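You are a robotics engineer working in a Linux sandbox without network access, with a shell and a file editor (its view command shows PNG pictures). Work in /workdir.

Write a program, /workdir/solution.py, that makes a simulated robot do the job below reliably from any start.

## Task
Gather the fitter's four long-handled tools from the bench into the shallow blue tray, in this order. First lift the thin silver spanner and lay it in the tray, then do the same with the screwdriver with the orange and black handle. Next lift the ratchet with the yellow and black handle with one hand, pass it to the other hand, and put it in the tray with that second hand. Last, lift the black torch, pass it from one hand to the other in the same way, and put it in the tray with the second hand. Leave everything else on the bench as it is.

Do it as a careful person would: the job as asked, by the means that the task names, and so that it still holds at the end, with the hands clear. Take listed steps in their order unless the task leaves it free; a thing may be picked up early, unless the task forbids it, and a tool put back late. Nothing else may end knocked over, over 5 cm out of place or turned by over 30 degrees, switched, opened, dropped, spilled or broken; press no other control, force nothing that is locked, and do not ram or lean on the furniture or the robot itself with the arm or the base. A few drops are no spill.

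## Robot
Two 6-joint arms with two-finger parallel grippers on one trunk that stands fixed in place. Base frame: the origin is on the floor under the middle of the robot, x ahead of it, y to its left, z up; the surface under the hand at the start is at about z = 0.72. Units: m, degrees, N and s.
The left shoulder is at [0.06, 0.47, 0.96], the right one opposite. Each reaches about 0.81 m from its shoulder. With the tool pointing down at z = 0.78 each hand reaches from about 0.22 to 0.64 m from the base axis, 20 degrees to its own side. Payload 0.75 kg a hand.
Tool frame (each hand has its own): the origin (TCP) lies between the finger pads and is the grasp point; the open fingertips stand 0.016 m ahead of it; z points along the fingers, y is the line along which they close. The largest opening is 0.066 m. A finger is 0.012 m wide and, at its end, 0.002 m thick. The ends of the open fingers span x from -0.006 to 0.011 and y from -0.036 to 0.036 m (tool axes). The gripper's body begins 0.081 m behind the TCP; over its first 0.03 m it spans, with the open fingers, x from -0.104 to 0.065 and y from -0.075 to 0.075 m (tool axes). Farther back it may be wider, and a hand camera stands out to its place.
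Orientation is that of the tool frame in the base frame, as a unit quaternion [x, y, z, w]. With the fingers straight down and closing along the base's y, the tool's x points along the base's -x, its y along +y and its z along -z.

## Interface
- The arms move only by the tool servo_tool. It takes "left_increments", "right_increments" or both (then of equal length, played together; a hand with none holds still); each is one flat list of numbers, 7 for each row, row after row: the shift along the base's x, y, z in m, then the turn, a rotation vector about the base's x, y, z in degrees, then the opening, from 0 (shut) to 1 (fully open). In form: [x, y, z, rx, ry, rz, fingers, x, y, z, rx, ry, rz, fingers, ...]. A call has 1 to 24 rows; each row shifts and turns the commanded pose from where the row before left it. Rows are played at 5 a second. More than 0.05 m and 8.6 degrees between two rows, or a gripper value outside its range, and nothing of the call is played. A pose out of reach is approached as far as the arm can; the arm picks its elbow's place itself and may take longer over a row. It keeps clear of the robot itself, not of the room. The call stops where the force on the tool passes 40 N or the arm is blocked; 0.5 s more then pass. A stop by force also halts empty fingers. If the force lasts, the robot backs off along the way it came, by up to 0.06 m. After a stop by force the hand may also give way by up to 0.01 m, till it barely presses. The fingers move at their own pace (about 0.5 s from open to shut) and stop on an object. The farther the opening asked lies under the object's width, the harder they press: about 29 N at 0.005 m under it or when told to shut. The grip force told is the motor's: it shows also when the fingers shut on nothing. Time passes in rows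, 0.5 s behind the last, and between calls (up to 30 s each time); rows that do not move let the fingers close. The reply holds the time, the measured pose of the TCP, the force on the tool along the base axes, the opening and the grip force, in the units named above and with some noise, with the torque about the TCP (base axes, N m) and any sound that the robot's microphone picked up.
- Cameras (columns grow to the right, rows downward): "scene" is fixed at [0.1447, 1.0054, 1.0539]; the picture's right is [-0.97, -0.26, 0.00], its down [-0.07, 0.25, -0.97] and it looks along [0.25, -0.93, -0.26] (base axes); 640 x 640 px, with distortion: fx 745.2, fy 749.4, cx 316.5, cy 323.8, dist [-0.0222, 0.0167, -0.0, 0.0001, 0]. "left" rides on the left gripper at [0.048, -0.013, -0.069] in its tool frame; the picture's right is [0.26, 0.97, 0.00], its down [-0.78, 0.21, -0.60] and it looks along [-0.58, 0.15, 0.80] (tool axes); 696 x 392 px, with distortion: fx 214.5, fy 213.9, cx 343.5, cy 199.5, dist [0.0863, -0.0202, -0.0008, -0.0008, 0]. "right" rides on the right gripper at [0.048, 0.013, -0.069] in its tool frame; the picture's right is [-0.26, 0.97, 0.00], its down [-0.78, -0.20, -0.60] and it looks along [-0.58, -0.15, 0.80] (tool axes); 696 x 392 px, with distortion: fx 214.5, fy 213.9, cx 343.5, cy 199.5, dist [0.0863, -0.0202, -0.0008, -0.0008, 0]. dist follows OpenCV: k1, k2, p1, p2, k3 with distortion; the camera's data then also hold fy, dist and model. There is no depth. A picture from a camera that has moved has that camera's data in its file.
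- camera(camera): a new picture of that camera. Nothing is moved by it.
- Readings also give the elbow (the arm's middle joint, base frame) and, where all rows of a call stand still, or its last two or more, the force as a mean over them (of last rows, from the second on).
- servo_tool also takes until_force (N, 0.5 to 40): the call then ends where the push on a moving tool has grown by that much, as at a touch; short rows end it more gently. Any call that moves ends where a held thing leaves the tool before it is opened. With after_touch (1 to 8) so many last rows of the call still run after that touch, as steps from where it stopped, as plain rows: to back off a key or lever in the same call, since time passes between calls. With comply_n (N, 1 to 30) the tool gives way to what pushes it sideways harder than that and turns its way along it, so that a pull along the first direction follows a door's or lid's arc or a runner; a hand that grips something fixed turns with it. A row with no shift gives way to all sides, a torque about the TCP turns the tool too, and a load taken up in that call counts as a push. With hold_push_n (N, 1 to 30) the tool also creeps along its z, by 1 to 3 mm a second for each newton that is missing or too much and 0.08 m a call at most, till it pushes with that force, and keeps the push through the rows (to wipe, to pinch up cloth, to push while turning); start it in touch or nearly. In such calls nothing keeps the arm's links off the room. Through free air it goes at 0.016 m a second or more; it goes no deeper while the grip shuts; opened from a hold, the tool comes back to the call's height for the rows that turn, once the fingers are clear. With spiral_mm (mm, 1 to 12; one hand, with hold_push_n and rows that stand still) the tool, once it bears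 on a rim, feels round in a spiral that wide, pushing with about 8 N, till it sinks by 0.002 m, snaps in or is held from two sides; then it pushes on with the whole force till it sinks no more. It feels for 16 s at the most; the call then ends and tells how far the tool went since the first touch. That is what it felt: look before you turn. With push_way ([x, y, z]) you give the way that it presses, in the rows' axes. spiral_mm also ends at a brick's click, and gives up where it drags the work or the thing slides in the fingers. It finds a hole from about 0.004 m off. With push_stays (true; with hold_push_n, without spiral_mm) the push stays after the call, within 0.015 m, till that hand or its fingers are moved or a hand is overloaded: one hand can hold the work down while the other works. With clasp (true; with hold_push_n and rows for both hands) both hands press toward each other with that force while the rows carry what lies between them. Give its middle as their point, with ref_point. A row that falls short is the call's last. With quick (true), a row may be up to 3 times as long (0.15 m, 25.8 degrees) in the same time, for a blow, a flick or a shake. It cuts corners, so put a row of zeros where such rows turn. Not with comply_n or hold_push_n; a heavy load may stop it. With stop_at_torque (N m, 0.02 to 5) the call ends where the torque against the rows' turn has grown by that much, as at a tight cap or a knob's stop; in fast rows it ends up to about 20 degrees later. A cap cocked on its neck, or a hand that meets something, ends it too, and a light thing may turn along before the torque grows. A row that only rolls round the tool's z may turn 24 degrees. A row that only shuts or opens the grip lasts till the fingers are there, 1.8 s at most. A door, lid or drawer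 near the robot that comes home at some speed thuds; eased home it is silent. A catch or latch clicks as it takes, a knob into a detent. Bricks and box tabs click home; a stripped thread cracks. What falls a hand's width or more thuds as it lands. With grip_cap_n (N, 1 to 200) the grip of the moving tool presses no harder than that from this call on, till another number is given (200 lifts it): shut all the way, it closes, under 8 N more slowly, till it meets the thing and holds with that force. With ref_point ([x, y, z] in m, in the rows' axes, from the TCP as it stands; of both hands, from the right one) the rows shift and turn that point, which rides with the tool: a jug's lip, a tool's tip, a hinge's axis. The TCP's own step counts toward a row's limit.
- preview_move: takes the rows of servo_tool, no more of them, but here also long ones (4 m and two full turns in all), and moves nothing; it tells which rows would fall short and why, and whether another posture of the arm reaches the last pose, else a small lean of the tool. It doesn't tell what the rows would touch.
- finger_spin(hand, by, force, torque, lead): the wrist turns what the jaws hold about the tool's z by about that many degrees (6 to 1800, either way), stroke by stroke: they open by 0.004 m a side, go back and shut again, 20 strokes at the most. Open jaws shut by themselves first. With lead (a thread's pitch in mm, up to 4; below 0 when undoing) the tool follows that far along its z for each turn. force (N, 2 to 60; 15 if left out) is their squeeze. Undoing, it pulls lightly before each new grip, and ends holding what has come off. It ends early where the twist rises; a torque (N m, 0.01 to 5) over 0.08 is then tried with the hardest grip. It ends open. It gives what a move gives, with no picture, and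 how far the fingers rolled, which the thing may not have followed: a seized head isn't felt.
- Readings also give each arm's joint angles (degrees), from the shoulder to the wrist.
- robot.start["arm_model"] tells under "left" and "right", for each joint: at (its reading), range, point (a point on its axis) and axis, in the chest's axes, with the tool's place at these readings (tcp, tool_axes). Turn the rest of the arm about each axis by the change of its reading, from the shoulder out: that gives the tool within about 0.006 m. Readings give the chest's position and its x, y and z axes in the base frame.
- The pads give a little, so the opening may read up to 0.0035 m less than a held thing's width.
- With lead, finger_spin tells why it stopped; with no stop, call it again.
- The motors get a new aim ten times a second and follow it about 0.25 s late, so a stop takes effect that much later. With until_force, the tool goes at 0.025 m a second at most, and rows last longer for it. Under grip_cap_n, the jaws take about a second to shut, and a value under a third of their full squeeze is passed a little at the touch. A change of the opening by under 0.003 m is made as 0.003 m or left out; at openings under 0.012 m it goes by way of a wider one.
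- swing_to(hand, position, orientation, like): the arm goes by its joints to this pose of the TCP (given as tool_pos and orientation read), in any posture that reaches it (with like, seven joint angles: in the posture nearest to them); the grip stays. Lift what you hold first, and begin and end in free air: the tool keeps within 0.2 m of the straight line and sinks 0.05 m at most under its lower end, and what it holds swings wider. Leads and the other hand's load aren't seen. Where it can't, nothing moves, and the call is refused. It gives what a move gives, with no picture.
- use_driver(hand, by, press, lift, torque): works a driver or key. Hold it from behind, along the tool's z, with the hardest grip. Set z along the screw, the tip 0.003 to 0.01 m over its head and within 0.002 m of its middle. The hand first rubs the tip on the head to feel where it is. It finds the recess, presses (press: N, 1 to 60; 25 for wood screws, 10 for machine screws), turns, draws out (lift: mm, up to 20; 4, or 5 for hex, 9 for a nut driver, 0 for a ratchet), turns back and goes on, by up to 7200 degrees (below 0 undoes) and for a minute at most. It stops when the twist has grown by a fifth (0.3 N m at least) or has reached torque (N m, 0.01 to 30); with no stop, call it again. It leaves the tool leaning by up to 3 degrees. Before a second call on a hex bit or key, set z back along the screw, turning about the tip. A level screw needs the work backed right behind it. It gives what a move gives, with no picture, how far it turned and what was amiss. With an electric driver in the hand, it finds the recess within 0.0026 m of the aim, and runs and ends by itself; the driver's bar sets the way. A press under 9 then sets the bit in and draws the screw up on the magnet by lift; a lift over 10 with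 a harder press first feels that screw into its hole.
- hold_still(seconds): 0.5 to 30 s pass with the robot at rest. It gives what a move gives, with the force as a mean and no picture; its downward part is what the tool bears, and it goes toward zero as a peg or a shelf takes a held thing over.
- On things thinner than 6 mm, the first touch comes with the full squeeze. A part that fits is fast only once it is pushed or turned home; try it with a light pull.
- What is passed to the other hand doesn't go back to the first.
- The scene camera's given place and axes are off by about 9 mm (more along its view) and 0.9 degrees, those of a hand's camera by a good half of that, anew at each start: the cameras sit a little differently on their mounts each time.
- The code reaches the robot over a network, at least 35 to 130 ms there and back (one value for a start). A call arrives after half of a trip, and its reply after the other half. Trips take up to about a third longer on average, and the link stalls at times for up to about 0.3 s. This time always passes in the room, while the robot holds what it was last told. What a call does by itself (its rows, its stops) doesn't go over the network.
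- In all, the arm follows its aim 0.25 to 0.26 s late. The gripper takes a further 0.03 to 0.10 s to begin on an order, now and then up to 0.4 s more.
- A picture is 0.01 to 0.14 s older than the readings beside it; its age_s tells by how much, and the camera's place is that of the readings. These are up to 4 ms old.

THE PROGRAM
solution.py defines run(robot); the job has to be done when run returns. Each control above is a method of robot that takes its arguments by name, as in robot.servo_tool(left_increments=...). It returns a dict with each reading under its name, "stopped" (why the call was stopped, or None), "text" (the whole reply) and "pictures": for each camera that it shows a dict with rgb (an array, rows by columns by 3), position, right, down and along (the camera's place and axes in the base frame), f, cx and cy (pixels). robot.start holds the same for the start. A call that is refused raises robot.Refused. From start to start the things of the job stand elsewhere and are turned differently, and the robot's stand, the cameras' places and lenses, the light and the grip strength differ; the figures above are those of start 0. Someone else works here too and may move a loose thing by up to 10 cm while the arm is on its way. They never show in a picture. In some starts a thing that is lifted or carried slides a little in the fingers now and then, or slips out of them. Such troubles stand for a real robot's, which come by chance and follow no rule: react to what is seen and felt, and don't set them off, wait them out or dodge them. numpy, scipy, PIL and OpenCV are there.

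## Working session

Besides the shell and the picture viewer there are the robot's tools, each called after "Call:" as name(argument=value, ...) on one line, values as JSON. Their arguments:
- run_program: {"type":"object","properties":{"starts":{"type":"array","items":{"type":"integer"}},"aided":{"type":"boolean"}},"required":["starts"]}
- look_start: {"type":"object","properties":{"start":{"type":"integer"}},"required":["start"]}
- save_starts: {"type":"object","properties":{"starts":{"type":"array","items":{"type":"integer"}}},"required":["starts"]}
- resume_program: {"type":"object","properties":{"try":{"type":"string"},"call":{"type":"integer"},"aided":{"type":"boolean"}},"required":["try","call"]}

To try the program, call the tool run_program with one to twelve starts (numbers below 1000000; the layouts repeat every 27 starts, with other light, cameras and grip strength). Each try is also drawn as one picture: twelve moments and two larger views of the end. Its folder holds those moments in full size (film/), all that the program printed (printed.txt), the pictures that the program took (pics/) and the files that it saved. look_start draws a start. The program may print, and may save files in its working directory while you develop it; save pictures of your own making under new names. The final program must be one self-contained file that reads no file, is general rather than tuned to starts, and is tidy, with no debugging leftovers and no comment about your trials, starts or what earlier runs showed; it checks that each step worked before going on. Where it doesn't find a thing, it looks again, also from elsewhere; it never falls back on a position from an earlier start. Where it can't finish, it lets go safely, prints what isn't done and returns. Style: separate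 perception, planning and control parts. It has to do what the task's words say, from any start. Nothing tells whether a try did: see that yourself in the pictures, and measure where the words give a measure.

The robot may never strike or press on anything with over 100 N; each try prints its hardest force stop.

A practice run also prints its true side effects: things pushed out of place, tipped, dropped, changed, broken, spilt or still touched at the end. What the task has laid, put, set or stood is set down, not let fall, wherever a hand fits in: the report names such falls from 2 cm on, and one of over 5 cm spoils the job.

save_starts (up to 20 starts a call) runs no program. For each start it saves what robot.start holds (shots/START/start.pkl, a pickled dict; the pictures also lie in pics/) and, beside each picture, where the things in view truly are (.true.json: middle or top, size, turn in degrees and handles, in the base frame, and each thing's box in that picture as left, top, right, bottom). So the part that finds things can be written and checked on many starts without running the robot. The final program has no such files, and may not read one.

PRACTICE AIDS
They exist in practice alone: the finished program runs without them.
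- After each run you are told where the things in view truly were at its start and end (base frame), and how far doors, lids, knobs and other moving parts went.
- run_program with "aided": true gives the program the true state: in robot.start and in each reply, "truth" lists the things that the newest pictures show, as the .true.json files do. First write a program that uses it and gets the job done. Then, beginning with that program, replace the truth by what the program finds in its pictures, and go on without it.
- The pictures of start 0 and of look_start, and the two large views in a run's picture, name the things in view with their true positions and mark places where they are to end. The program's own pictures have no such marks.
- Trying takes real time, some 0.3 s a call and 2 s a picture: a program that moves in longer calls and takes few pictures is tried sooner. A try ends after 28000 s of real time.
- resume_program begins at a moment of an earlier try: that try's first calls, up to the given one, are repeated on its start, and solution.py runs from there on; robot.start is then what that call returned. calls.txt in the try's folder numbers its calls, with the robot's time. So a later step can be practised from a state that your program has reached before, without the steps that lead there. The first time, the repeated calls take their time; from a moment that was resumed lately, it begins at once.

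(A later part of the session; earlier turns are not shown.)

```bash
cd /workdir && cat src/40_tools.py src/60_control.py
```

```text
# ---- The tools ------------------------------------------------------------------------------

NO_EVIDENCE = 0.2
PRESENT, CONVINCING = 0.6, 0.72     # as shares of a tool's full agreement
END_WEIGHT = 5


@dataclass
class Sighting:
    """A tool's pose, how well what is in view agrees with it, and how much of it is in view."""
    pose: Pose
    agreement: float
    seen: float

    @property
    def score(self):
        return (self.agreement - NO_EVIDENCE) * self.seen

    def reaches(self, share, tool):
        return self.agreement > share * tool.full_agreement and self.seen > 0.4


def unlike(view, first, second):
    """How much the picture's colour differs between pairs of pixels (0 to 1)."""
    steps = [sample(channel, first) - sample(channel, second) for channel in view.log_colour]
    return np.tanh(3 * np.abs(steps).max(0))


def lopsided(view, first, second):
    """How much the ground on a thing's two sides differs, as it does at the edge of a larger one."""
    in_view = sample(view.look("warm"), first) + sample(view.look("warm"), second) >= 0
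    return np.where(in_view, unlike(view, first, second), 0.4)


def contrast(view, kind, inside, outside):
    """How much more like the tool's surface the picture is at inner than at outer pixels."""
    if kind != "steel":
        return np.tanh(2.5 * (sample(view.look(kind), inside) - sample(view.look(kind), outside)))
    plain = 1 - sample(view.look("warm"), inside) - sample(view.looks["blue"], inside) / 2
    return unlike(view, inside, outside) * plain


def silhouette(tool, x, eye, centres, axes):
    """For many poses: the tool's two sides at each x as seen from the eye, and their normals.

    Also gives the surface's nearest and farthest line.
    """
    along, to_eye = axes[:, None, :, 0], (eye - centres)[:, None]
    across = axes[:, None, :, 1] if tool.flat else unit(np.cross(to_eye, along))
    front = np.cross(along, across)
    front = front * np.sign((to_eye * front).sum(-1, keepdims=True))
    spine = centres[:, None] + x[:, None] * along
    width = tool.half_width(x)[:, None]
    taper = (tool.half_width(x + 0.0005) - tool.half_width(x - 0.0005))[:, None] / 0.001
    facing = (width + taper * ((eye - spine) * along).sum(-1, keepdims=True)) / (
        to_eye * front).sum(-1, keepdims=True) * (not tool.flat)
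    facing = np.clip(facing, -0.95, 0.95)
    radial = facing * front + np.multiply.outer([1, -1], np.sqrt(1 - facing**2) * across)
    depth = front * tool.half_height(x)[:, None]
    return (spine + width * radial, unit(radial - taper * along),
            np.array([spine + depth, spine - depth * (not tool.flat)]))


def evidence(tool, view, centres, axes, span):
    """For many poses: the mean evidence in view, and the share of the tool that is in view.

    The tool's outline is tested with pairs of pixels, span to either side of it.
    """
    x = tool.spine(0.005)[:, 0] * (1 - 0.001 / tool.half_length)
    sides, normals, faces = silhouette(tool, x, view.camera.p, centres, axes)
    sides, beside, faces = view.pixels(np.array([sides, sides + 0.001 * normals, faces]))
    outward = unit(beside - sides)
    half = np.linalg.norm(sides[0] - sides[1], axis=-1, keepdims=True) / 2
    inside, outside = sides - outward * np.minimum(span, half), sides + outward * span
    aside = sides + 9 * (beside - sides)
    values = []
    for start, end, kind in tool.bands:
        own = (x >= start) & (x < end)
        edges = contrast(view, kind, inside[:, :, own], outside[:, :, own])
        surface = sample(view.look(kind), faces[0][:, own])
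        if kind == "steel":
            edges *= 1 - 0.6 * lopsided(view, *aside[:, :, own])
        plain = kind in ("steel", "dark")
        values += [*edges, *([np.minimum(surface - 0.3, 0.35)] if plain else [surface] * 3)]
    for last, kind in ((np.s_[:4], tool.bands[0][2]), (np.s_[:-5:-1], tool.bands[-1][2])):
        rim = np.concatenate(faces[:, :, last], 1)
        onward = unit(rim[:, :1] - rim[:, 3:4])
        tip = np.take_along_axis(rim, (rim * onward).sum(-1, keepdims=True).argmax(1)[:, None], 1)
        values += [contrast(view, kind, tip - span * onward, tip + span * onward)] * END_WEIGHT
    values = np.concatenate(values, 1)
    seen = np.isfinite(values).mean(1)
    return np.nan_to_num(values).mean(1) / np.maximum(seen, 1e-6), seen


def refine(tool, views, pose, doubts):
    """The best match near a pose.

    doubts: how far it may be off along its axis, across it, and in yaw.
    """
    freedoms = np.array([[*pose.R[:, 0], 0, 0, 0], [*unit(np.cross(UP, pose.R[:, 0])), 0, 0, 0],
                         [0, 0, 0, *UP]]) * np.c_[list(doubts)]
    random = np.random.default_rng(0)

    def poses(amounts):
        steps = amounts @ freedoms
        return pose.p + steps[:, :3], Rotation.from_rotvec(steps[:, 3:]).as_matrix() @ pose.R

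    def judge(amounts, span):
        results = np.array([evidence(tool, view, *poses(amounts), span) for view in views])
        seen = results[:, 1].sum(0)
        return (results[:, 0] * results[:, 1]).sum(0) / np.maximum(seen, 1e-6), seen / len(views)

    nearness = 0.1 / min(np.linalg.norm(view.camera.p - pose.p) for view in views)
    mean, spread = np.zeros(len(freedoms)), np.eye(len(freedoms))
    for span in (14, 10, 7, 5, 4, 3, 2.5):
        amounts = random.multivariate_normal(mean, spread, 50 * len(freedoms))
        agreement, seen = judge(amounts, max(span * nearness, 2.0))
        scores = agreement * ramp(seen, 0, 0.4) + 0.05 * seen - 0.003 * (amounts**2).sum(1)
        best = amounts[np.argsort(scores)[-5 * len(freedoms):]]
        mean, spread = best.mean(0), 1.3 * np.cov(best.T) + 0.1 * spread
    agreement, seen = judge(mean[None], max(4 * nearness, 2.5))
    return Sighting(Pose(*(part[0] for part in poses(mean[None]))), agreement[0], seen[0])


def resting(tool, pose, tray, balls):
    """How a tool at this place comes to rest on the bench, in the tray or across other things."""
    level = tool.lying(*pose.p[:2], pose.yaw)
    x = tool.spine()[:, 0]
    points = level.apply(tool.spine())
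    balls = np.r_[balls, tray_balls(tray)]
    room = ((balls[:, 3] + tool.half_height(x)[:, None]).clip(0.012) - 0.005)**2 - (
        (points[:, None, :2] - balls[:, :2])**2).sum(-1)
    lift = np.where(room > 0, balls[:, 2] + np.sqrt(room.clip(0)) - points[:, 2:], 0).max(1)
    lift = np.maximum(lift, TRAY_FLOOR * (tray_distance(tray.local(points)) < 0))
    slopes = np.linspace(-0.4, 0.4, 81)
    heights = (lift - np.outer(slopes, x)).max(1)
    best = np.argmin(heights + slopes * tool.balance)
    return Pose(level.p + UP * heights[best], level.R @ rot_y(-slopes[best]))


def margins(tool):
    """Groups of points round the tool, a finger's width away: its two sides and its two ends."""
    spine = tool.spine(0.02)
    aside = np.outer(tool.half_width(spine[:, 0]) + 0.016, [0, 1, 0])
    end = lattice(tool.half_length + np.array([0.017, 0.026]), [-0.005, 0.005], [0]).reshape(-1, 3)
    return [spine + aside, spine - aside, end, -end]


def candidates(tool, views, zone, count):
    """The most promising lying poses within a zone of the bench."""
    cell = 0.004
    grid = level_grid(zone, cell, BENCH + tool.height)
    maps = {kind: np.nan_to_num(mosaic(views, kind, grid), nan=0.25) + np.float32(0.05)
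            for kind in {"busy", *(band[2] for band in tool.bands)}}
    parts = [(maps[kind], np.c_[np.arange(start + 0.006, end - 0.003, 0.009)] * [1, 0])
             for start, end, kind in tool.bands]
    parts += [(1 - 0.6 * maps["busy"], points) for points in margins(tool)]
    score, yaw = sweep(parts, cell, np.arange(0, 360, 5) * DEG)
    peaks = np.argwhere(score == ndimage.maximum_filter(score, 11))
    peaks = peaks[np.argsort(-score[tuple(peaks.T)])[:count]]
    return [tool.lying(*grid[i, j, :2], yaw[i, j]) for i, j in peaks]


def clearest(tool, views, pose, count):
    """The views that show most of a tool at this pose."""
    def worth(view):
        seen = np.isfinite(sample(view.look("warm"), view.pixels(pose.apply(tool.spine()))))
        return seen.mean()**2 / np.linalg.norm(view.camera.p - pose.p)

    return sorted(views, key=worth)[-count:]


def search_tool(tool, views, zone, expected=None):
    """The best sighting of a lying tool within a zone of the bench, or None."""
    def examined(guess):
        near = clearest(tool, views, guess, 2)
        sighting = refine(tool, near, guess, (0.006, 0.006, 4 * DEG))
        clutter = mosaic(near, "busy", sighting.pose.apply(np.concatenate(margins(tool))))
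        if expected:
            surprise = min(np.linalg.norm(sighting.pose.p - expected.p), 0.15)
        else:
            surprise = max(min(reach(hand, sighting.pose.p) for hand in HANDS) - 0.66, 0)
        return sighting.score - np.nan_to_num(clutter, nan=0.3).mean() / 2 - surprise, sighting

    def ranked(results):
        return [sighting for _, sighting in sorted(results, key=lambda result: -result[0])]

    guesses = candidates(tool, views, zone, 4 if expected else 10)
    results = [examined(guess) for guess in guesses + [expected] if guess]
    results += [examined(tool.lying(*sighting.pose.p[:2], sighting.pose.yaw + np.pi))
                for sighting in ranked(results)[:2]]
    best = ranked(results)[0]
    return best if best.reaches(CONVINCING, tool) else None


def still_there(tool, view, pose):
    """Whether a close view shows the tool where it was."""
    return refine(tool, [view], pose, (0.001, 0.0015, 0.7 * DEG)).reaches(PRESENT, tool)


def fit_offered(tool, view, pose, x):
    """The sighting, from above, of a tool held level at x; it may have slid or swung there."""
    grip = Pose(pose.apply([x, 0, 0]))
    guesses = [grip @ Pose(R=rot_z(swing)) @ grip.inv() @ pose
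               for swing in np.arange(-60, 61, 15) * DEG]
    best = max((refine(tool, [view], guess, (0.008, 0.008, 5 * DEG)) for guess in guesses),
               key=lambda sighting: sighting.score)
    return best if best.reaches(PRESENT, tool) else None


def lies_in(tray, tool, pose):
    return tray_distance(tray.local(tool.ends(pose)), TRAY_WALL).max() < 0.004
# ======================================================================================
# Control
# ======================================================================================

ROWS_PER_CALL = 24
ROW_SHIFT, ROW_TURN = 0.049, 8.5 * DEG
TAKE_UP = 0.25 * DEG
TOUCH_FORCE = 25
STILL = np.zeros(6)


class Setback(Exception):
    """A step didn't work out."""


class Stopped(Setback):
    """A move ended early."""


def aim_for(hand, pose, drag):
    """The command that brings the soft arm to a pose, against its weight and its friction.

    drag tells, from -1 to 1, which way the waist, the shoulder and the elbow have last moved.
    """
    joints = inverse(hand, pose)
    lever = (pose.p - SHOULDER[hand]) @ rot_z(joints[0])[:, 0]
    beyond_elbow = lever - UPPER_ARM * np.sin(joints[1] + ELBOW_CRANK)
    sag = np.array([0, 3.5 * beyond_elbow - 4.1 * lever, -1.6 * beyond_elbow])
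    friction = np.array([0.15, 0.3 + 1.7 * abs(lever), 0.2 + 0.85 * abs(beyond_elbow)])
    lead = np.r_[sag + friction * drag, 0, 0, 0] * DEG
    return forward(hand, joints + lead) @ forward(hand, joints).inv() @ pose


def divided(start, end, shift, turn):
    """Equal steps from one pose to another, none longer than this shift and this turn."""
    distance, angle = start.gap(end)
    count = int(max(distance / shift, angle / turn)) + 1
    return [start.step_to(end) / count] * count


class Arms:
    """The two arms, driven to true poses, with their grippers and cameras."""

    def __init__(self, robot):
        self.robot, self.reading = robot, robot.start
        self.models = {hand: ArmModel(hand, robot.start) for hand in HANDS}
        self.asked = {hand: self.opening(hand) for hand in HANDS}
        self.drag = {hand: np.zeros(3) for hand in HANDS}

    def opening(self, hand):
        return self.reading[hand + "_opening"]

    def grips_something(self, hand):
        return self.asked[hand] == 0 and self.opening(hand) > 0.005

    def told(self, hand):
        return Pose(self.reading[hand + "_tool_pos"],
                    quaternion_matrix(self.reading[hand + "_orientation"]))

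    def pose(self, hand):
        return self.models[hand].true_pose(joints_of(hand, self.reading), self.told(hand))

    def bulk(self, hand):
        """The hand and the forearm, as balls."""
        pose = self.pose(hand)
        forearm = np.linspace(pose.apply([0, 0, -WRIST_TO_TCP]), self.reading[hand + "_elbow"], 9)
        return np.r_[hand_balls(pose, self.opening(hand)), np.c_[forearm, np.full(9, 0.04)]]

    def view_of(self, hand, reply):
        return View(reply["pictures"][hand], self.models[hand], joints_of(hand, self.reading),
                    self.opening(hand))

    def look(self, hand):
        return self.view_of(hand, self.robot.camera(camera=hand))

    def play(self, steps, **options):
        """Plays {hand: steps}; a step is a shift and a rotation vector."""
        count = max(map(len, steps.values()))
        rows = {}
        for hand, own in steps.items():
            rows[hand] = np.zeros((count, 7))
            rows[hand][:len(own), :6] = np.array(own) / [1, 1, 1, DEG, DEG, DEG]
            rows[hand][:, 6] = np.clip(self.asked[hand] / FULL_OPENING, 0, 1)
        for first in range(0, count, ROWS_PER_CALL):
            try:
                self.reading = self.robot.servo_tool(**options, **{
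                    hand + "_increments": own[first:first + ROWS_PER_CALL].ravel().tolist()
                    for hand, own in rows.items()})
            except self.robot.Refused as refusal:
                raise Setback(f"a move was refused ({refusal})") from refusal
            if self.reading["stopped"]:
                raise Stopped(f"a move was stopped ({self.reading['stopped']})")

    def steps(self, hand, path, stride):
        """The steps along a path; where a joint turns back, its friction is taken up first."""
        pose, drag = self.told(hand), self.drag[hand]
        aims = [aim_for(hand, pose, drag)]
        for corner in map(self.models[hand].told_pose, path):
            for step in divided(pose, corner, stride, 0.9 * ROW_TURN):
                before, pose = pose, pose.nudged(step)
                turned = (inverse(hand, pose) - inverse(hand, before))[:3]
                drag = np.clip(drag + turned / TAKE_UP, -1, 1)
                taken_up = aim_for(hand, before, drag)
                if taken_up.gap(aims[-1])[0] > 0.004:
                    aims.append(taken_up)
                aims.append(aim_for(hand, pose, drag))
        self.drag[hand] = drag
        return [step for pair in zip(aims, aims[1:]) for step in divided(*pair, ROW_SHIFT, ROW_TURN)]

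    def follow(self, paths, stride=0.043):
        """Moves along {hand: poses} and comes to rest."""
        self.play({hand: self.steps(hand, path, stride) + [STILL] for hand, path in paths.items()})

    def is_at(self, hand, target, tolerance):
        distance, angle = self.pose(hand).gap(target)
        return distance < tolerance and angle < tolerance / 0.12

    def settle(self, hand, target, tolerance):
        """In free air, takes out what the joints' friction has left over."""
        for _ in range(3):
            if not self.is_at(hand, target, tolerance):
                self.play({hand: self.steps(hand, [target], 0.02)})

    def close_in(self, hand, target):
        """Goes straight to a pose, gently over the last stretch, and ends at a touch.

        Returns by how much it fell short.
        """
        way_in = unit(target.p - self.pose(hand).p)

        def to_go():
            return (target.p - self.pose(hand).p) @ way_in

        self.play({hand: self.steps(hand, [target.shifted(-way_in * min(to_go(), 0.014))], 0.02)})
        for _ in range(3):
            before = to_go()
            try:
                self.play({hand: self.steps(hand, [target], 0.006)}, until_force=TOUCH_FORCE)
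            except Stopped:
                if before - to_go() < 0.002:
                    break
                continue
            if self.is_at(hand, target, 0.002) or to_go() > max(0.0015, 0.7 * before):
                break
        return to_go()

    def touch_down(self, hand):
        """Lets the hand creep on until it bears lightly on what is under it."""
        self.play({hand: [STILL] * 6}, hold_push_n=2)

    def set_opening(self, hand, opening):
        """Moves the fingers and returns where they came to rest."""
        self.asked[hand] = min(opening, FULL_OPENING)
        self.play({hand: [STILL] * 3})
        return self.opening(hand)
```

```bash
cd /workdir && cat src/50_planning.py; cat dev/spy.py; cat build.sh
```

```text
# ======================================================================================
# Planning
# ======================================================================================

CARRY_HEIGHT = BENCH + 0.125
EASY_STRETCH = 0.575
HOPELESS = 40.0


def free_pose(x, y, z, hand, yaw=0.0, roll=0.0, pitch=0.0):
    """A hand pose given as for the left hand; the right hand's is its mirror image."""
    side = SIDE[hand]
    return Pose([x, side * y, z],
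                rot_x(-side * roll) @ rot_z(side * yaw) @ rot_y(pitch) @ DOWNWARD)


def parking(hand):
    return free_pose(0.27, 0.40, 1.0, hand, yaw=-15 * DEG)


def hand_clearance(points, opening):
    """About how far points (in the hand's frame) are from the fingers and from the rest."""
    mirrored = np.c_[points[:, 0], np.abs(points[:, 1]), points[:, 2]]
    normals, offsets = finger_planes(opening, 1, margin=0.0)
    beyond = np.maximum(HAND_BOXES[:, 0] - points[:, None], points[:, None] - HAND_BOXES[:, 1])
    boxes = np.linalg.norm(np.maximum(beyond, 0), axis=-1) + np.minimum(beyond.max(-1), 0)
    return np.minimum((mirrored @ normals.T - offsets).max(1), boxes.min(1))


def lowest_fingertip(pose, opening):
    corners = lattice([-0.003, 0.008], np.array([-1, 1]) * (opening / 2 + 0.002), [FINGERTIP])
    return pose.apply(corners)[..., 2].min()


def posture_cost(hand, pose):
    """Grows as the arm nears its full stretch or the ends of its joints."""
    joints = inverse(hand, pose)
    slack = np.minimum(joints - JOINT_RANGE[:, 0], JOINT_RANGE[:, 1] - joints)
    length = stretch(hand, pose)
    return ((np.maximum(14 * DEG - slack, 0) / (3 * DEG))**2).sum() + 0.05 * joints[3]**2 + (
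        max(length - EASY_STRETCH, 0) / 0.015)**2 + (max(length - 0.596, 0) / 0.0015)**2


@dataclass
class Load:
    """A tool in a hand."""
    hand: str
    tool: Tool
    in_hand: Pose


class Surroundings:
    """What a hand and its load keep clear of, as balls: rows of x, y, z and radius."""

    def __init__(self, *groups):
        self.balls = np.concatenate([TRUNK, *groups])

    def cost(self, hand, pose, opening, load=None):
        """How bad it is for the hand to be at this pose."""
        near = self.balls[np.linalg.norm(self.balls[:, :3] - pose.p, axis=1) < 0.36]
        overlaps = [BENCH + 0.02 - pose.apply(HAND_CORNERS)[:, 2].min()]
        if len(near):
            points = pose.local(near[:, :3])
            overlaps.append((near[:, 3] - hand_clearance(points, opening)).max())
            if load:
                along = load.in_hand.local(points)
                along[:, 0] = np.maximum(np.abs(along[:, 0]) - load.tool.half_length, 0)
                overlaps.append((near[:, 3] + 0.02 - np.linalg.norm(along, axis=1)).max())
        return posture_cost(hand, pose) + ((np.maximum(overlaps, 0) / 0.005)**2).sum()


# ---- Ways through free air ----------------------------------------------------------------

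def way(hand, corners, turns):
    """Poses along straight legs, the hand turning as its joints would take it.

    turns gives, for each corner, how much of the whole turn is done by then.
    """
    first, last = inverse(hand, corners[0]), inverse(hand, corners[-1])
    poses = []
    for start, end, before, after in zip(corners, corners[1:], turns, turns[1:]):
        sweep_angle = np.linalg.norm(last - first) * (after - before)
        count = int(max(np.linalg.norm(end.p - start.p) / 0.04, sweep_angle / (10 * DEG))) + 1
        for t in np.arange(1, count + 1) / count:
            joints = first + (last - first) * (before + t * (after - before))
            pose = Pose(start.p + t * (end.p - start.p), forward(hand, joints).R)
            outward = unit(pose.p - pose.R[:, 2] * WRIST_TO_TCP - SHOULDER[hand])
            poses.append(pose.shifted(-outward * max(stretch(hand, pose) - 0.592, 0)))
    return poses[:-1] + [corners[-1]]


def plan_route(hand, start, goal, surroundings, opening, load=None):
    """The straight way if it is clear, else the best way round or over."""
    def cost(poses):
        return max(surroundings.cost(hand, pose, opening, load) for pose in poses)

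    best = way(hand, [start, goal], [0, 1])
    best_cost, enough = cost(best), cost([start, goal]) + 1
    middle = (start.p + goal.p) / 2
    detours = [[middle + [dx, dy, dz]] for dz in (0, 0.06) for dx, dy in
               ((-0.05, 0), (0.05, 0), (-0.1, 0), (-0.05, 0.1), (-0.05, -0.1))]
    detours += [[np.r_[start.p[:2], z], np.r_[goal.p[:2], z]] for z in (0.93, 1.02)]
    for points in detours:
        for turns in ([0.5], [0], [1]) if len(points) == 1 else ([0, 1],):
            if best_cost <= enough:
                return best
            poses = way(hand, [start, *map(Pose, points), goal], [0, *turns, 1])
            if cost(poses) < best_cost - 0.5:
                best, best_cost = poses, cost(poses)
    return best


# ---- Views ----------------------------------------------------------------------------------

SURVEY_PLACES = ((0.42, 0.16, -15), (0.42, 0.32, -15), (0.42, 0.48, -15), (0.34, 0.6, -15),
                 (0.27, 0.46, -15), (0.27, 0.2, -15))
SECOND_SURVEY_PLACES = ((0.33, 0.16, 25), (0.4, 0.4, 25), (0.38, 0.62, 10), (0.24, 0.34, -50))
SURVEY_HEIGHT = BENCH + 0.33
TRAY_POSTURES = ((-50, 0), (50, 15), (170, 30), (0, 65), (-20, 35))
SPARE_TRAY_POSTURES = ((-90, 10), (10, 10), (120, 20))
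LOOKOUT_POSTURES = ((-45, 20), (-20, 35), (-80, 30))


def plan_tray_views(model, tray, surroundings, postures, nearest=-0.1):
    """For each posture (yaw and roll), a pose from which a shut hand sees the tray well.

    The hand stays at least nearest to its own side of the middle, and high if it is far out.
    """
    hand, lens = model.hand, model.lens
    outline = tray.apply(lattice([-1, -0.5, 0, 0.5, 1], [-1, 0, 1], [0]).reshape(-1, 3)
                         * [*TRAY_HALF, 0])
    normals, offsets = finger_planes(0.0, 1, margin=0.003)

    def shortcomings(pose):
        camera = pose @ model.mount
        pixels = lens.project(camera.local(outline))
        seen = ((pixels > 15) & (pixels < np.array(lens.size) - 15)).all(1)
        sight = model.mount.p + unit(pose.local(outline) - model.mount.p) * np.arange(
            0.03, 0.11, 0.01)[:, None, None]
        sight[..., 1] = np.abs(sight[..., 1])
        seen &= ((sight @ normals.T - offsets).max(-1) > 0).all(0)
        return 1.5 * (1 - seen.mean()) + np.linalg.norm(camera.p - tray.p)

    poses = []
    for yaw, roll in postures:
        options = sorted((free_pose(x, y, z, hand, yaw * DEG, roll * DEG, pitch * DEG)
                          for x, y, z, pitch in itertools.product(
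                              np.arange(0.26, 0.47, 0.05), np.arange(nearest, nearest + 0.41, 0.05),
                              (0.89, 0.95, 1.01), (0, 25)) if x < 0.38 or z > 1), key=shortcomings)
        poses += itertools.islice(
            (pose for pose in options if surroundings.cost(hand, pose, 0.0) < 0.6), 1)
    return poses


def plan_close_view(hand, place, like, surroundings):
    """A pose, turned much like a given one, from which an open hand sees all of a lying tool."""
    upright = rot_z(like.yaw + np.pi) @ DOWNWARD
    outward = unit((place.p - SHOULDER[hand]) * [1, 1, 0])
    options = []
    for lean, height, behind in itertools.product((0, 12, 24, 36), (0.115, 0.15, 0.19, 0.24),
                                                  (0.06, 0.09)):
        axes = rotation(np.cross(outward, UP) * lean * DEG) @ upright
        pose = Pose(place.p + axes @ [behind, 0, -height], axes)
        options.append((surroundings.cost(hand, pose, FULL_OPENING) + (lean / 20)**2
                        + 20 * height + 5 * behind, pose))
    return min(options, key=lambda option: option[0])[1]


# ---- Grips and stances ----------------------------------------------------------------------

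GRIP_DEPTH = 0.014
PITCHES = np.array([0, -12, 12, -24, 24]) * DEG
ROLLS = np.array([0, -8, 8, -16, 16, -24, 24, -32, 32, -38, 38, -44, 44]) * DEG


@dataclass
class Stance:
    """A hand at a lying tool, and what speaks against it."""
    cost: float
    pose: Pose = None
    place: Pose = None
    grip: Pose = None
    opening: float = 0.0


def cheapest(stances):
    return min(stances, key=lambda stance: stance.cost, default=Stance(np.inf))


def charged(stance, cost):
    return replace(stance, cost=stance.cost + cost)


def grip_at(x, flipped, pitch):
    """The tool's pose in a hand that holds it at x."""
    axes = rot_y(pitch) @ rot_z(np.pi * flipped) @ DOWNWARD
    return Pose([x, 0, 0] - axes[:, 2] * (FINGERTIP - GRIP_DEPTH), axes).inv()


def grips_at(x):
    return [(grip_at(x, flipped, pitch), (pitch / (18 * DEG))**2)
            for pitch in PITCHES for flipped in (False, True)]


def grip_place(in_hand):
    """Where along the tool the fingers hold it."""
    return in_hand.inv().p[0]


def centred(in_hand):
    """A tool's pose in the hand once the fingers have shut and lined it up between them."""
    along = unit(in_hand.R[:, 0] * [1, 0, 1])
    across = np.array([0, np.sign(in_hand.R[1, 1]), 0])
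    return Pose(in_hand.p * [1, 0, 1], np.c_[along, across, np.cross(along, across)])


def holding(pose, in_hand, roll):
    return pose @ Pose(R=rot_x(roll)) @ in_hand.inv()


def best_stance(hand, tool, place, grip, play, surroundings, picking):
    """The best lean about a lying tool's axis, with the fingertips above what it lies on."""
    x = grip_place(grip)
    opening = min(2 * tool.half_width(x) + play, FULL_OPENING)
    floor = place.apply([x, 0, 0])[2] - tool.height - tool.slope * x + (0 if tool.flat else 0.002)
    best = Stance(np.inf)
    for roll in ROLLS[:1] if picking and tool.flat else ROLLS:
        cost = (roll / (20 * DEG))**2
        if cost > best.cost:
            break
        pose = holding(place, grip, roll)
        sunk = max(floor - lowest_fingertip(pose, opening), 0)
        if picking:
            pose = pose.shifted(pose.R[:, 2] * sunk / -abs(pose.R[2, 2]))
            cost += 0 if tool.flat else (sunk / 0.005)**2 + HOPELESS * (sunk > 0.011)
        else:
            pose = pose.shifted(UP * sunk)
            cost += 0 if tool.flat else (sunk / 0.01)**2
        cost += surroundings.cost(hand, pose, opening)
        if cost < best.cost:
            best = Stance(cost, pose, place, grip, opening)
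    return best


def plan_grasps(hand, tool, place, x, surroundings):
    """For each grip at x, the best stance to lift the tool by; narrow where room is short."""
    return [cheapest(charged(best_stance(hand, tool, place, grip, play, surroundings, True),
                             cost + narrowness)
                     for play, narrowness in ((0.026, 0), (0.018, 0.7), (0.011, 2.5)))
            for grip, cost in grips_at(x)]


def plan_rest(load, near, tray, surroundings):
    """A free place on the bench to put a held tool down, near a point."""
    stances = []
    for x, y, yaw in itertools.product((0.33, 0.38, 0.43), near[1] + np.arange(-0.3, 0.31, 0.06),
                                       np.arange(0, 360, 45) * DEG):
        place = load.tool.lying(x, y, yaw)
        body = load.tool.balls(place)
        gap = min(tray_distance(tray.local(body[:, :3])).min() - 0.02,
                  (np.linalg.norm(body[:, None, :3] - surroundings.balls[:, :3], axis=-1)
                   - body[:, 3:] - surroundings.balls[:, 3]).min())
        stances.append(charged(
            best_stance(load.hand, load.tool, place, load.in_hand, 0.02, surroundings, False),
            (max(0.04 - gap, 0) / 0.008)**2 + 10 * np.linalg.norm(place.p[:2] - near[:2])))
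    return cheapest(stances)


def plan_hands(tool, place, tray, second_hand):
    """Pairs of the hand that lifts a tool and the one that lays it down, the handiest first.

    second_hand is the hand that the tool has been passed to already, if any.
    """
    def effort(pair):
        farthest = max(reach(pair[0], place.p), reach(pair[1], tray.p))
        return max(farthest, 0.61) + 0.01 * (pair[0] != pair[1]) + (
            second_hand is not None and pair != (second_hand, second_hand))

    pairs = [(hand, OTHER[hand]) for hand in HANDS if tool.pass_grips]
    pairs += [(hand, hand) for hand in HANDS if not tool.must_pass or hand == second_hand]
    return sorted(pairs, key=effort)


def backed_off(pose, distance):
    return pose.shifted(-pose.R[:, 2] * distance)


def raised(hand, pose, height):
    """The pose taken up to this height, and drawn in if the arm can't reach it there."""
    lifted = Pose([*pose.p[:2], max(height, pose.p[2])], pose.R)
    wrist = lifted.p - lifted.R[:, 2] * WRIST_TO_TCP - SHOULDER[hand]
    room = np.sqrt(0.594**2 - wrist[2]**2)
    return lifted.shifted(-unit(wrist * [1, 1, 0]) * max(np.hypot(*wrist[:2]) - room, 0))


# ---- The pass -------------------------------------------------------------------------------

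PASS_HEIGHT = BENCH + 0.16
PASS_ROLL = 85 * DEG
PASS_APPROACH = 0.075
FINGER_GAP = 0.007


def facing(hand, pose, in_hand):
    """The hand's pose at a tool in the air, coming from its own side."""
    return holding(pose, in_hand, -SIDE[hand] * np.sign(pose.R[0, 0]) * PASS_ROLL)


def unrolled(pose):
    """The frame on the same axis whose y is level."""
    return Pose(pose.p, rot_z(pose.yaw) @ rot_y(-np.arcsin(pose.R[2, 0])))


def plan_pass(load, taking_grip, tray, surroundings, now):
    """Where the tool is to be while it is passed, and what speaks against that."""
    giver, taker = load.hand, OTHER[load.hand]
    joints = inverse(giver, now)

    def cost(pose):
        giving, taking = facing(giver, pose, load.in_hand), facing(taker, pose, taking_grip)
        over_tray = ramp(tray_distance(tray.local(pose.apply(load.tool.spine()))), 0.03, 0).mean()
        return (surroundings.cost(giver, giving, 0.03, load)
                + surroundings.cost(taker, taking, FULL_OPENING)
                + surroundings.cost(taker, backed_off(taking, PASS_APPROACH), FULL_OPENING)
                + 0.1 * np.sum((inverse(giver, giving) - joints)**2) + 0.7 * over_tray
                + 5 * np.linalg.norm(giving.p - now.p) * (abs(now.R[2, 2]) < 0.3)
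                + sum(ramp(reach(hand, pose.p), 0.55, 0.65) for hand in HANDS))

    turn = np.pi * (taking_grip.R[0, 0] > 0)
    middle = Pose([-(grip_place(load.in_hand) + grip_place(taking_grip)) / 2, 0, 0])
    poses = [Pose([x, y, PASS_HEIGHT], rot_z(yaw * DEG + turn)) @ middle
             for x, y, yaw in itertools.product((0.3, 0.33, 0.36, 0.39), (-0.06, 0.0, 0.06, 0.12),
                                                (0, -15, 15, -30, 30))]
    costs = [cost(pose) + (pose.R[1, 0] / 0.3)**2 + 10 * abs(pose.p[0] - 0.35) for pose in poses]
    return poses[np.argmin(costs)], min(costs)


def plan_overviews(taker, tool_pose, surroundings):
    """Poses from which the taking hand sees an offered tool against the bench, the best first."""
    options = []
    for lean, height, behind in itertools.product((10, 20, 30), (0.11, 0.14), (0.06, 0.085)):
        axes = rot_x(-SIDE[taker] * lean * DEG) @ DOWNWARD
        pose = Pose(tool_pose.p + axes @ [behind, 0, -height], axes)
        options.append((surroundings.cost(taker, pose, FULL_OPENING) + lean / 20 + 20 * height
                        + 5 * behind, pose))
    return [pose for _, pose in sorted(options, key=lambda option: option[0])]


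def plan_taking(taker, tool, pose, grip, giver_balls):
    """The grip nearest to the wished one that leaves room beside the giving hand, or None."""
    for shift in sorted(np.arange(-0.03, 0.031, 0.001), key=abs):
        moved = grip @ Pose([-shift, 0, 0])
        x, taking = grip_place(moved), facing(taker, pose, moved)
        gaps = [hand_clearance(backed_off(taking, back).local(giver_balls[:, :3]), opening)
                - giver_balls[:, 3]
                for back in (0, 0.03) for opening in (2 * tool.half_width(x) - 0.004, 0.045)]
        if np.min(gaps) > FINGER_GAP and tool.can_be_held_at(x):
            return moved
    return None


def leaves_room(giver, tool, grip):
    """Whether the other hand will fit on a tool that is held with this grip."""
    balls = hand_balls(facing(giver, Pose(), grip), 2 * tool.half_width(grip_place(grip)))
    return plan_taking(OTHER[giver], tool, Pose(), grip_at(tool.pass_grips[1], False, 0.0),
                       padded(balls, 0.003)) is not None


# ---- Room in the tray -----------------------------------------------------------------------

STATIONS = np.arange(-0.125, 0.126, 0.005)
RELEASE_PLAY = 0.008


def footprint(tool, poses):
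    """For poses in the tray's frame: the tool's two sides at each station along the tray."""
    spine = tool.spine(0.004)
    points = np.array([pose.apply(spine) for pose in poses])
    radius = tool.half_width(spine[:, 0]) - (0.002 if tool.flat else 0)
    here = np.abs(points[..., 0, None] - STATIONS) < 0.0051
    low = np.where(here, (points[..., 1] - radius)[..., None], np.inf).min(1)
    high = np.where(here, (points[..., 1] + radius)[..., None], -np.inf).max(1)
    return np.stack([low, high], 1).astype(np.float32)


def crowding(first, second):
    """The cost of each pair of footprints for lying too close."""
    with np.errstate(invalid="ignore"):
        gap = np.maximum((first[:, None, 0] - second[None, :, 1]).min(-1),
                         (second[None, :, 0] - first[:, None, 1]).min(-1))
    return (np.clip(0.007 - gap, 0, 0.03) / 0.004)**2


class Berths:
    """The places that one tool could take in the tray, each with its own cost."""

    def __init__(self, tool, hand, x, tray, laid):
        self.tool = tool
        play = TRAY_HALF[0] - TRAY_WALL - tool.half_length - 0.009
        self.poses = [tool.lying(u, v, yaw, TRAY_FLOOR) for u in (-play, 0, play)
                      for v in np.arange(-0.051, 0.052, 0.003) for yaw in (0, np.pi)]
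        self.body = footprint(tool, self.poses)
        grips = np.array([pose.apply([x, 0, 0]) for pose in self.poses])
        to_shoulder = tray.local(SHOULDER[hand])[:2] - grips[:, :2]
        too_far = np.maximum(np.linalg.norm(to_shoulder, axis=1) - EASY_STRETCH, 0)
        lean = too_far * unit(to_shoulder)[:, 1]
        wedge = (tool.half_width(x) + 0.009
                 + 0.15 * np.maximum(np.stack([-lean, lean], 1), 0)) * [-1, 1]
        at_grip = np.abs(grips[:, :1] - STATIONS) < 0.016
        fingers = np.where(at_grip[:, None], (grips[:, 1:2] + wedge)[..., None],
                           np.array([[np.inf], [-np.inf]]))
        self.reach = np.stack([np.minimum(self.body[:, 0], fingers[:, 0]),
                               np.maximum(self.body[:, 1], fingers[:, 1])], 1).astype(np.float32)
        inner = TRAY_HALF[1] - TRAY_WALL
        walls = np.array([[-1, -inner], [inner, 1]])[..., None]
        self.cost = crowding(self.reach, walls).sum(1) + (too_far / 0.07)**4
        for other, pose in laid.items():
            self.cost += self.beside(other, footprint(other, [tray.inv() @ pose]))[:, 0]

    def beside(self, other, bodies):
        """The cost of each place against each of these footprints of a tool laid earlier."""
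        return crowding(self.body if other.flat else self.reach, bodies)


def plan_places(berths, tray, count=8):
    """The best places for the first of these tools that leave room for the later ones."""
    chosen = np.arange(len(berths[0].poses))[:, None]
    totals = berths[0].cost
    for later in berths[1:]:
        table = totals[:, None] + later.cost
        for column, earlier in zip(chosen.T, berths):
            table = table + later.beside(earlier.tool, earlier.body).T[column]
        kept = np.argsort(table, axis=None)[:6000]
        rows, columns = np.unravel_index(kept, table.shape)
        chosen, totals = np.c_[chosen[rows], columns], table[rows, columns]
    best = np.full(len(berths[0].poses), np.inf)
    np.minimum.at(best, chosen[:, 0], totals)
    return [(best[i], tray @ berths[0].poses[i]) for i in np.argsort(best)[:count]
            if np.isfinite(best[i])]


def plan_laying(hand, tool, grips, later, tray, laid, surroundings):
    """The best stance to lay a tool in the tray with one of these (grip, cost) pairs.

    later holds (tool, hand, grip place) for the tools that have to fit in afterwards.
    """
    berths = [Berths(*entry, tray, laid) for entry in [(tool, hand, grip_place(grips[0][0])), *later]]
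    return cheapest(
        charged(best_stance(hand, tool, place, grip, RELEASE_PLAY, surroundings, False),
                place_cost + grip_cost)
        for place_cost, place in plan_places(berths, tray) for grip, grip_cost in grips)
import pickle, traceback, time
LOG=[]
def _where(): return [f.name for f in traceback.extract_stack()[:-2] if f.name not in('f','run','<module>','play','_w')][-4:]
class Spy:
    def __init__(s,robot): s.r=robot; s.start=robot.start; s.Refused=robot.Refused; s.job=None
    def __getattr__(s,n):
        def f(**kw):
            r=getattr(s.r,n)(**kw); j=s.job
            if n!='camera': LOG.append(dict(tag='call',name=n,kw=kw,reading={k:x for k,x in r.items() if k not in('pictures','truth')},where=_where()))
            else:
                h=kw['camera']; p=dict(r['pictures'][h]); p['rgb']=cv2.imencode('.png',p['rgb'])[1]; w=_where()
                LOG.append(dict(tag=w[-2],where=w,hand=h,pic=p,reading={k:x for k,x in j.arms.reading.items() if k not in('pictures','truth')},truth=r.get('truth'),tool=getattr(j,'cur',''),
                    load=j.load and (j.load.hand,j.load.in_hand.p,j.load.in_hand.R),places={t.name:(q.p,q.R) for t,q in j.places.items()},laid=[t.name for t in j.laid],tray=j.tray and (j.tray.p,j.tray.R)))
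            return r
        return f
NOTES=[]
def note(*a): NOTES.append((len(LOG),' '.join(str(x) for x in a)))
def _fmt(s): return 'None' if s is None else f"{s.agreement:.2f}/{s.seen:.2f} at {s.pose.p.round(3)} {s.pose.yaw/DEG:.0f}"
def _wrap(owner,name,show):
    g=globals(); fn=g[name] if owner is None else getattr(owner,name)
    def _w(*a,**k):
        t=time.process_time(); r=fn(*a,**k); note(name,show(r,*a),f'[{time.process_time()-t:.1f}s]'); return r
    if owner is None: g[name]=_w
    else: setattr(owner,name,_w)
_wrap(None,'search_tool',lambda r,t,v,*a:f"{t.name} {len(v)} {_fmt(r)}")
_wrap(None,'fit_offered',lambda r,t,v,p,x:f"{t.name} {_fmt(r)}"+(f" d {(p.local(r.pose.apply([x,0,0]))*1000-[x*1000,0,0]).round()} swing {((r.pose.yaw-p.yaw)/DEG+180)%360-180:.0f} x {x:.3f}" if r else ''))
_wrap(None,'still_there',lambda r,t,v,p:f"{t.name} {r} {_fmt(refine(t,[v],p,(0.001,0.0015,0.7*DEG)))}")
_wrap(None,'calibrate',lambda r,*a:f"{r[1]} {r[0].p.round(3)} {r[0].yaw/DEG:.1f}")
_wrap(None,'find_posts',lambda r,*a:len(r))
_wrap(None,'locate_fingertips',lambda r,*a:round(r,2))
_wrap(None,"fit_tray",lambda r,v,t:(r and f"{(t.local(r.p)*1000).round()} {(r.yaw-t.yaw)/DEG:.1f}",getattr(fit_tray,"dbg",0)))
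_wrap(None,'plan_pass',lambda r,*a:f"{r[0].p} {r[0].yaw/DEG:.0f} cost {r[1]:.1f}")
_wrap(None,'plan_taking',lambda r,*a:r and round(grip_place(r),3))
_wrap(Arms,'close_in',lambda r,s,h,t:f"{h} short {r*1000:.1f} off {(t.local(s.pose(h).p)*1000).round()}")
_wrap(Arms,'set_opening',lambda r,s,h,o:f"{h} {o:.3f} -> {r}")
_wrap(Job,'plan_grasp',lambda r,s,t,h,l:f"{t.name} {h}>{l} cost {r.cost:.1f} open {r.opening:.3f} tilt {np.arccos(min(1,-r.pose.R[2,2]))/DEG:.0f}")
_wrap(Job,'plan_laying',lambda r,s,h,t,g:f"{t.name} {h} cost {r.cost:.1f} at {(s.tray.local(r.place.p)*1000).round()} tilt {np.arccos(min(1,-r.pose.R[2,2]))/DEG:.0f}")
_wrap(None,'lies_in',lambda r,tr,t,p:f"{t.name} {r} {(tr.local(p.p)*1000).round()} {((p.yaw-tr.yaw)/DEG+90)%180-90:.0f}")
_fetch=Job.fetch
def _f(s,t): s.cur=t.name; note('====',t.name); _fetch(s,t)
Job.fetch=_f
_print=print
def _say(*a): note('>>>>',*a); _print(*[str(x)[:150] for x in a])
def run(robot):
    globals()['print']=_say
    spy=Spy(robot); j=spy.job=Job(spy)
    try: j.run()
    finally: pickle.dump(dict(log=LOG,notes=NOTES,start={k:v for k,v in robot.start.items()},models={h:(m.offsets,m.mount.p,m.mount.R) for h,m in j.arms.models.items()},tray=(j.tray.p,j.tray.R),posts=j.posts),open('log.pkl','wb'))
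#!/bin/sh
# usage: build.sh [extra file appended]
cd /workdir; python3 - "$@" <<'P'
import glob,sys
parts=[open(f).read().strip('\n') for f in sorted(glob.glob('src/*.py'))+sys.argv[1:]]
open('solution.py','w').write('\n\n\n'.join(parts)+'\n')
P
python3 -c "import solution"
```

```bash
cd /workdir && ./build.sh && cd dev && cat notes.py vlog.py logs.py tshow.py tclose.py; python3 notes.py 015_start60 | tail -32
```

```text
from logs import *
import re
D=rawlog(sys.argv[1]); pat=sys.argv[2] if len(sys.argv)>2 else '.'
for i,n in D['notes']:
    if re.search(pat,n): print(i,re.sub(r' \[0\.\ds\]','',re.sub(r' +',' ',n))[:150])
from logs import *
from solution import *
import time
NAMES={'spanner':'spanner','screwdriver':'cross screwdriver','ratchet':'ratchet','torch':'torch'}
BY={t.name:t for t in TOOLS}
def load(run):
    D=rawlog(run); st=D['start']; M={h:ArmModel(h,st) for h in HANDS}
    for h in HANDS: M[h].offsets=D['models'][h][0]; M[h].mount=Pose(*D['models'][h][1:])
    E=[dict(tag='survey',hand=h,pic=st['pictures'][h],reading=st,truth=st.get('truth',[])) for h in HANDS]+[e for e in D['log'] if 'pic' in e]
    T={}
    for i,e in enumerate(E):
        h=e['hand']; e['i']=i-2; e['view']=View(e['pic'],M[h],joints_of(h,e['reading']),e['reading'][h+'_opening'])
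        T={**T,**{t['name']:t for t in e['truth'] or [] if 'centre' in t}}; e['T']=T
    for e in E[:2]: e['view'].colour
    return D,M,E,Pose(*D['tray'])
def tpose(tool,T):
    t=T[NAMES[tool.name]]; return tool.lying(*t['centre'][:2],t['yaw']*DEG)
def draw(im,view,tool,pose,col=(0,255,0)):
    x=tool.spine(.004)[:,0]; a=pose.R[:,0]; n=pose.R[:,1] if tool.flat else unit(np.cross(view.camera.p-pose.p,a))
    for s in(-1,1):
        P=view.pixels(pose.p+x[:,None]*a+s*tool.half_width(x)[:,None]*n)
        for p in P: cv2.circle(im,tuple(int(round(v)) for v in p),1,col,-1)
    cv2.circle(im,tuple(int(v) for v in view.pixels(pose.p+a*tool.half_length)),4,(0,0,255),1)
def err(p,t): d=t.local(p.p)*1000; return f"({d[0]:.0f},{d[1]:.0f},{((p.yaw-t.yaw)/DEG+180)%360-180:.0f})"
import sys,pickle; sys.path.insert(0,'/workdir')
import numpy as np,cv2,glob
from mont import mont
np.set_printoptions(linewidth=200,suppress=True,precision=3)
def rawlog(run):
    D=pickle.load(open(glob.glob(f'/workdir/runs/{run}*/log.pkl')[0] if '_' not in run else f'/workdir/runs/{run}/log.pkl','rb'))
    for e in D['log']:
        if 'pic' in e: e['pic']['rgb']=cv2.imdecode(e['pic']['rgb'],1)
    return D
def sheet(run,sel,cols=3,out='/workdir/dev/a.png',scale=.75):
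    L=rawlog(run)['log']; ims=[]
    for i,e in enumerate(L):
        if 'pic' in e and sel(i,e):
            im=cv2.resize(e['pic']['rgb'][...,::-1],None,fx=scale,fy=scale,interpolation=cv2.INTER_AREA); cv2.putText(im,f"{i} {e['tag']} {e['hand']} {e.get('tool','')}",(5,im.shape[0]-8),0,.6,(0,255,255),2); ims.append(im)
    cv2.imwrite(out,mont(ims,cols))
if __name__=='__main__': sheet(sys.argv[1],eval('lambda i,e:'+sys.argv[2]),*(int(a) for a in sys.argv[3:4]))
from tsearch import *
ims=[]
for spec in sys.argv[1:]:
    run,idx=spec.split(':'); D,M,E,tray=load(run); Z=find_bench([e["view"] for e in surveys(E)])
    for e in E:
        if str(e['i']) not in idx.split(','): continue
        tool=BY[e['tool']]; tp=tpose(tool,e['T']); P={n:Pose(*v) for n,v in e['places'].items()}; ex=P.pop(tool.name,tp)
        v=e['view'].without(np.concatenate([NO_BALLS]+[padded(BY[n].balls(p),.005) for n,p in P.items() if not(n=='spanner' and n in e['laid'])]))
        r,R=allres(tool,[v],zone_around(ex.p,.18,Z),ex); im=v.rgb[...,::-1].copy()
        for k,col in(('T',(0,255,0)),('f',(255,0,255))):
            x=next((x for x in R if kind(x[1],tp)==k),None)
            if x: draw(im,v,tool,x[1].pose,col); print(spec,e['i'],k,x[1].pose.p,round(x[1].agreement,2),round(x[1].seen,2),round(x[2],2))
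        ims.append(im)
cv2.imwrite('a.png',mont(ims,2))
# close views (inspect): result vs truth
from tsearch import *
for run in sys.argv[1:]:
    D,M,E,tray=load(run); Z=find_bench([e["view"] for e in surveys(E)]); out=[]
    for e in E:
        if e['tag']!='inspect': continue
        tool=BY[e['tool']]; tp=tpose(tool,e['T']); P={n:Pose(*v) for n,v in e['places'].items()}; ex=P.pop(tool.name)
        v=e['view'].without(np.concatenate([NO_BALLS]+[padded(BY[n].balls(p),.005) for n,p in P.items() if not(n=='spanner' and n in e['laid'])]))
        r,R=allres(tool,[v],zone_around(ex.p,.18,Z),ex); out.append(f"{e['i']} "+summary(tool,r,R,tp)+(err(r.pose,tp) if r else ''))
    print(run[9:],' | '.join(out),flush=True)
158 plan_laying torch right cost 9.6 at [-35. 12. 21.] tilt 3
158 plan_pass [0.35405675 0.12 0.88 ] 180 cost 2.3
161 fit_offered torch 0.61/0.75 at [0.351 0.118 0.881] -180 d [ 1. 3. -0.] swing 0 x 0.009
161 plan_pass [0.35351801 0.12 0.88 ] 180 cost 1.7
161 plan_taking -0.021
166 close_in right short -0.7 off [0. 0. 1.]
167 set_opening right 0.000 -> 0.027
168 set_opening left 0.056 -> 0.0558
170 plan_laying torch right cost 9.6 at [-35. 12. 21.] tilt 3
176 fit_tray (None, (np.float64(0.94), 0.17))
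176 fit_tray (None, (np.float64(0.79), 0.17))
178 fit_tray (None, (np.float64(1.0), 0.28))
178 fit_tray (None, (np.float64(1.0), 0.28))
180 fit_tray (None, (np.float64(1.0), 0.44))
180 fit_tray (None, (np.float64(1.0), 0.44))
184 close_in right short 1.6 off [-1. -1. -2.]
185 set_opening right 0.035 -> 0.035
188 fit_tray (None, (np.float64(0.84), 0.17))
188 fit_tray (None, (np.float64(0.72), 0.17))
190 fit_tray (None, (np.float64(1.0), 0.31))
190 fit_tray (None, (np.float64(1.0), 0.31))
192 fit_tray (None, (np.float64(1.0), 0.44))
192 fit_tray (None, (np.float64(1.0), 0.44))
195 search_tool torch 1 0.41/0.74 at [ 0.324 -0.086 0.741] -73
197 search_tool torch 1 None
197 >>>> The torch: it isn't where it was expected.
218 fit_tray ('[-2. 1. 0.] -0.0', (np.float64(0.95), 1.0))
218 search_tool torch 12 None
230 fit_tray ('[ 0. -0. 0.] -0.0', (np.float64(0.96), 1.0))
230 search_tool torch 20 None
230 >>>> Stopped: the torch wasn't found.
234 >>>> Not in the tray: torch.
```

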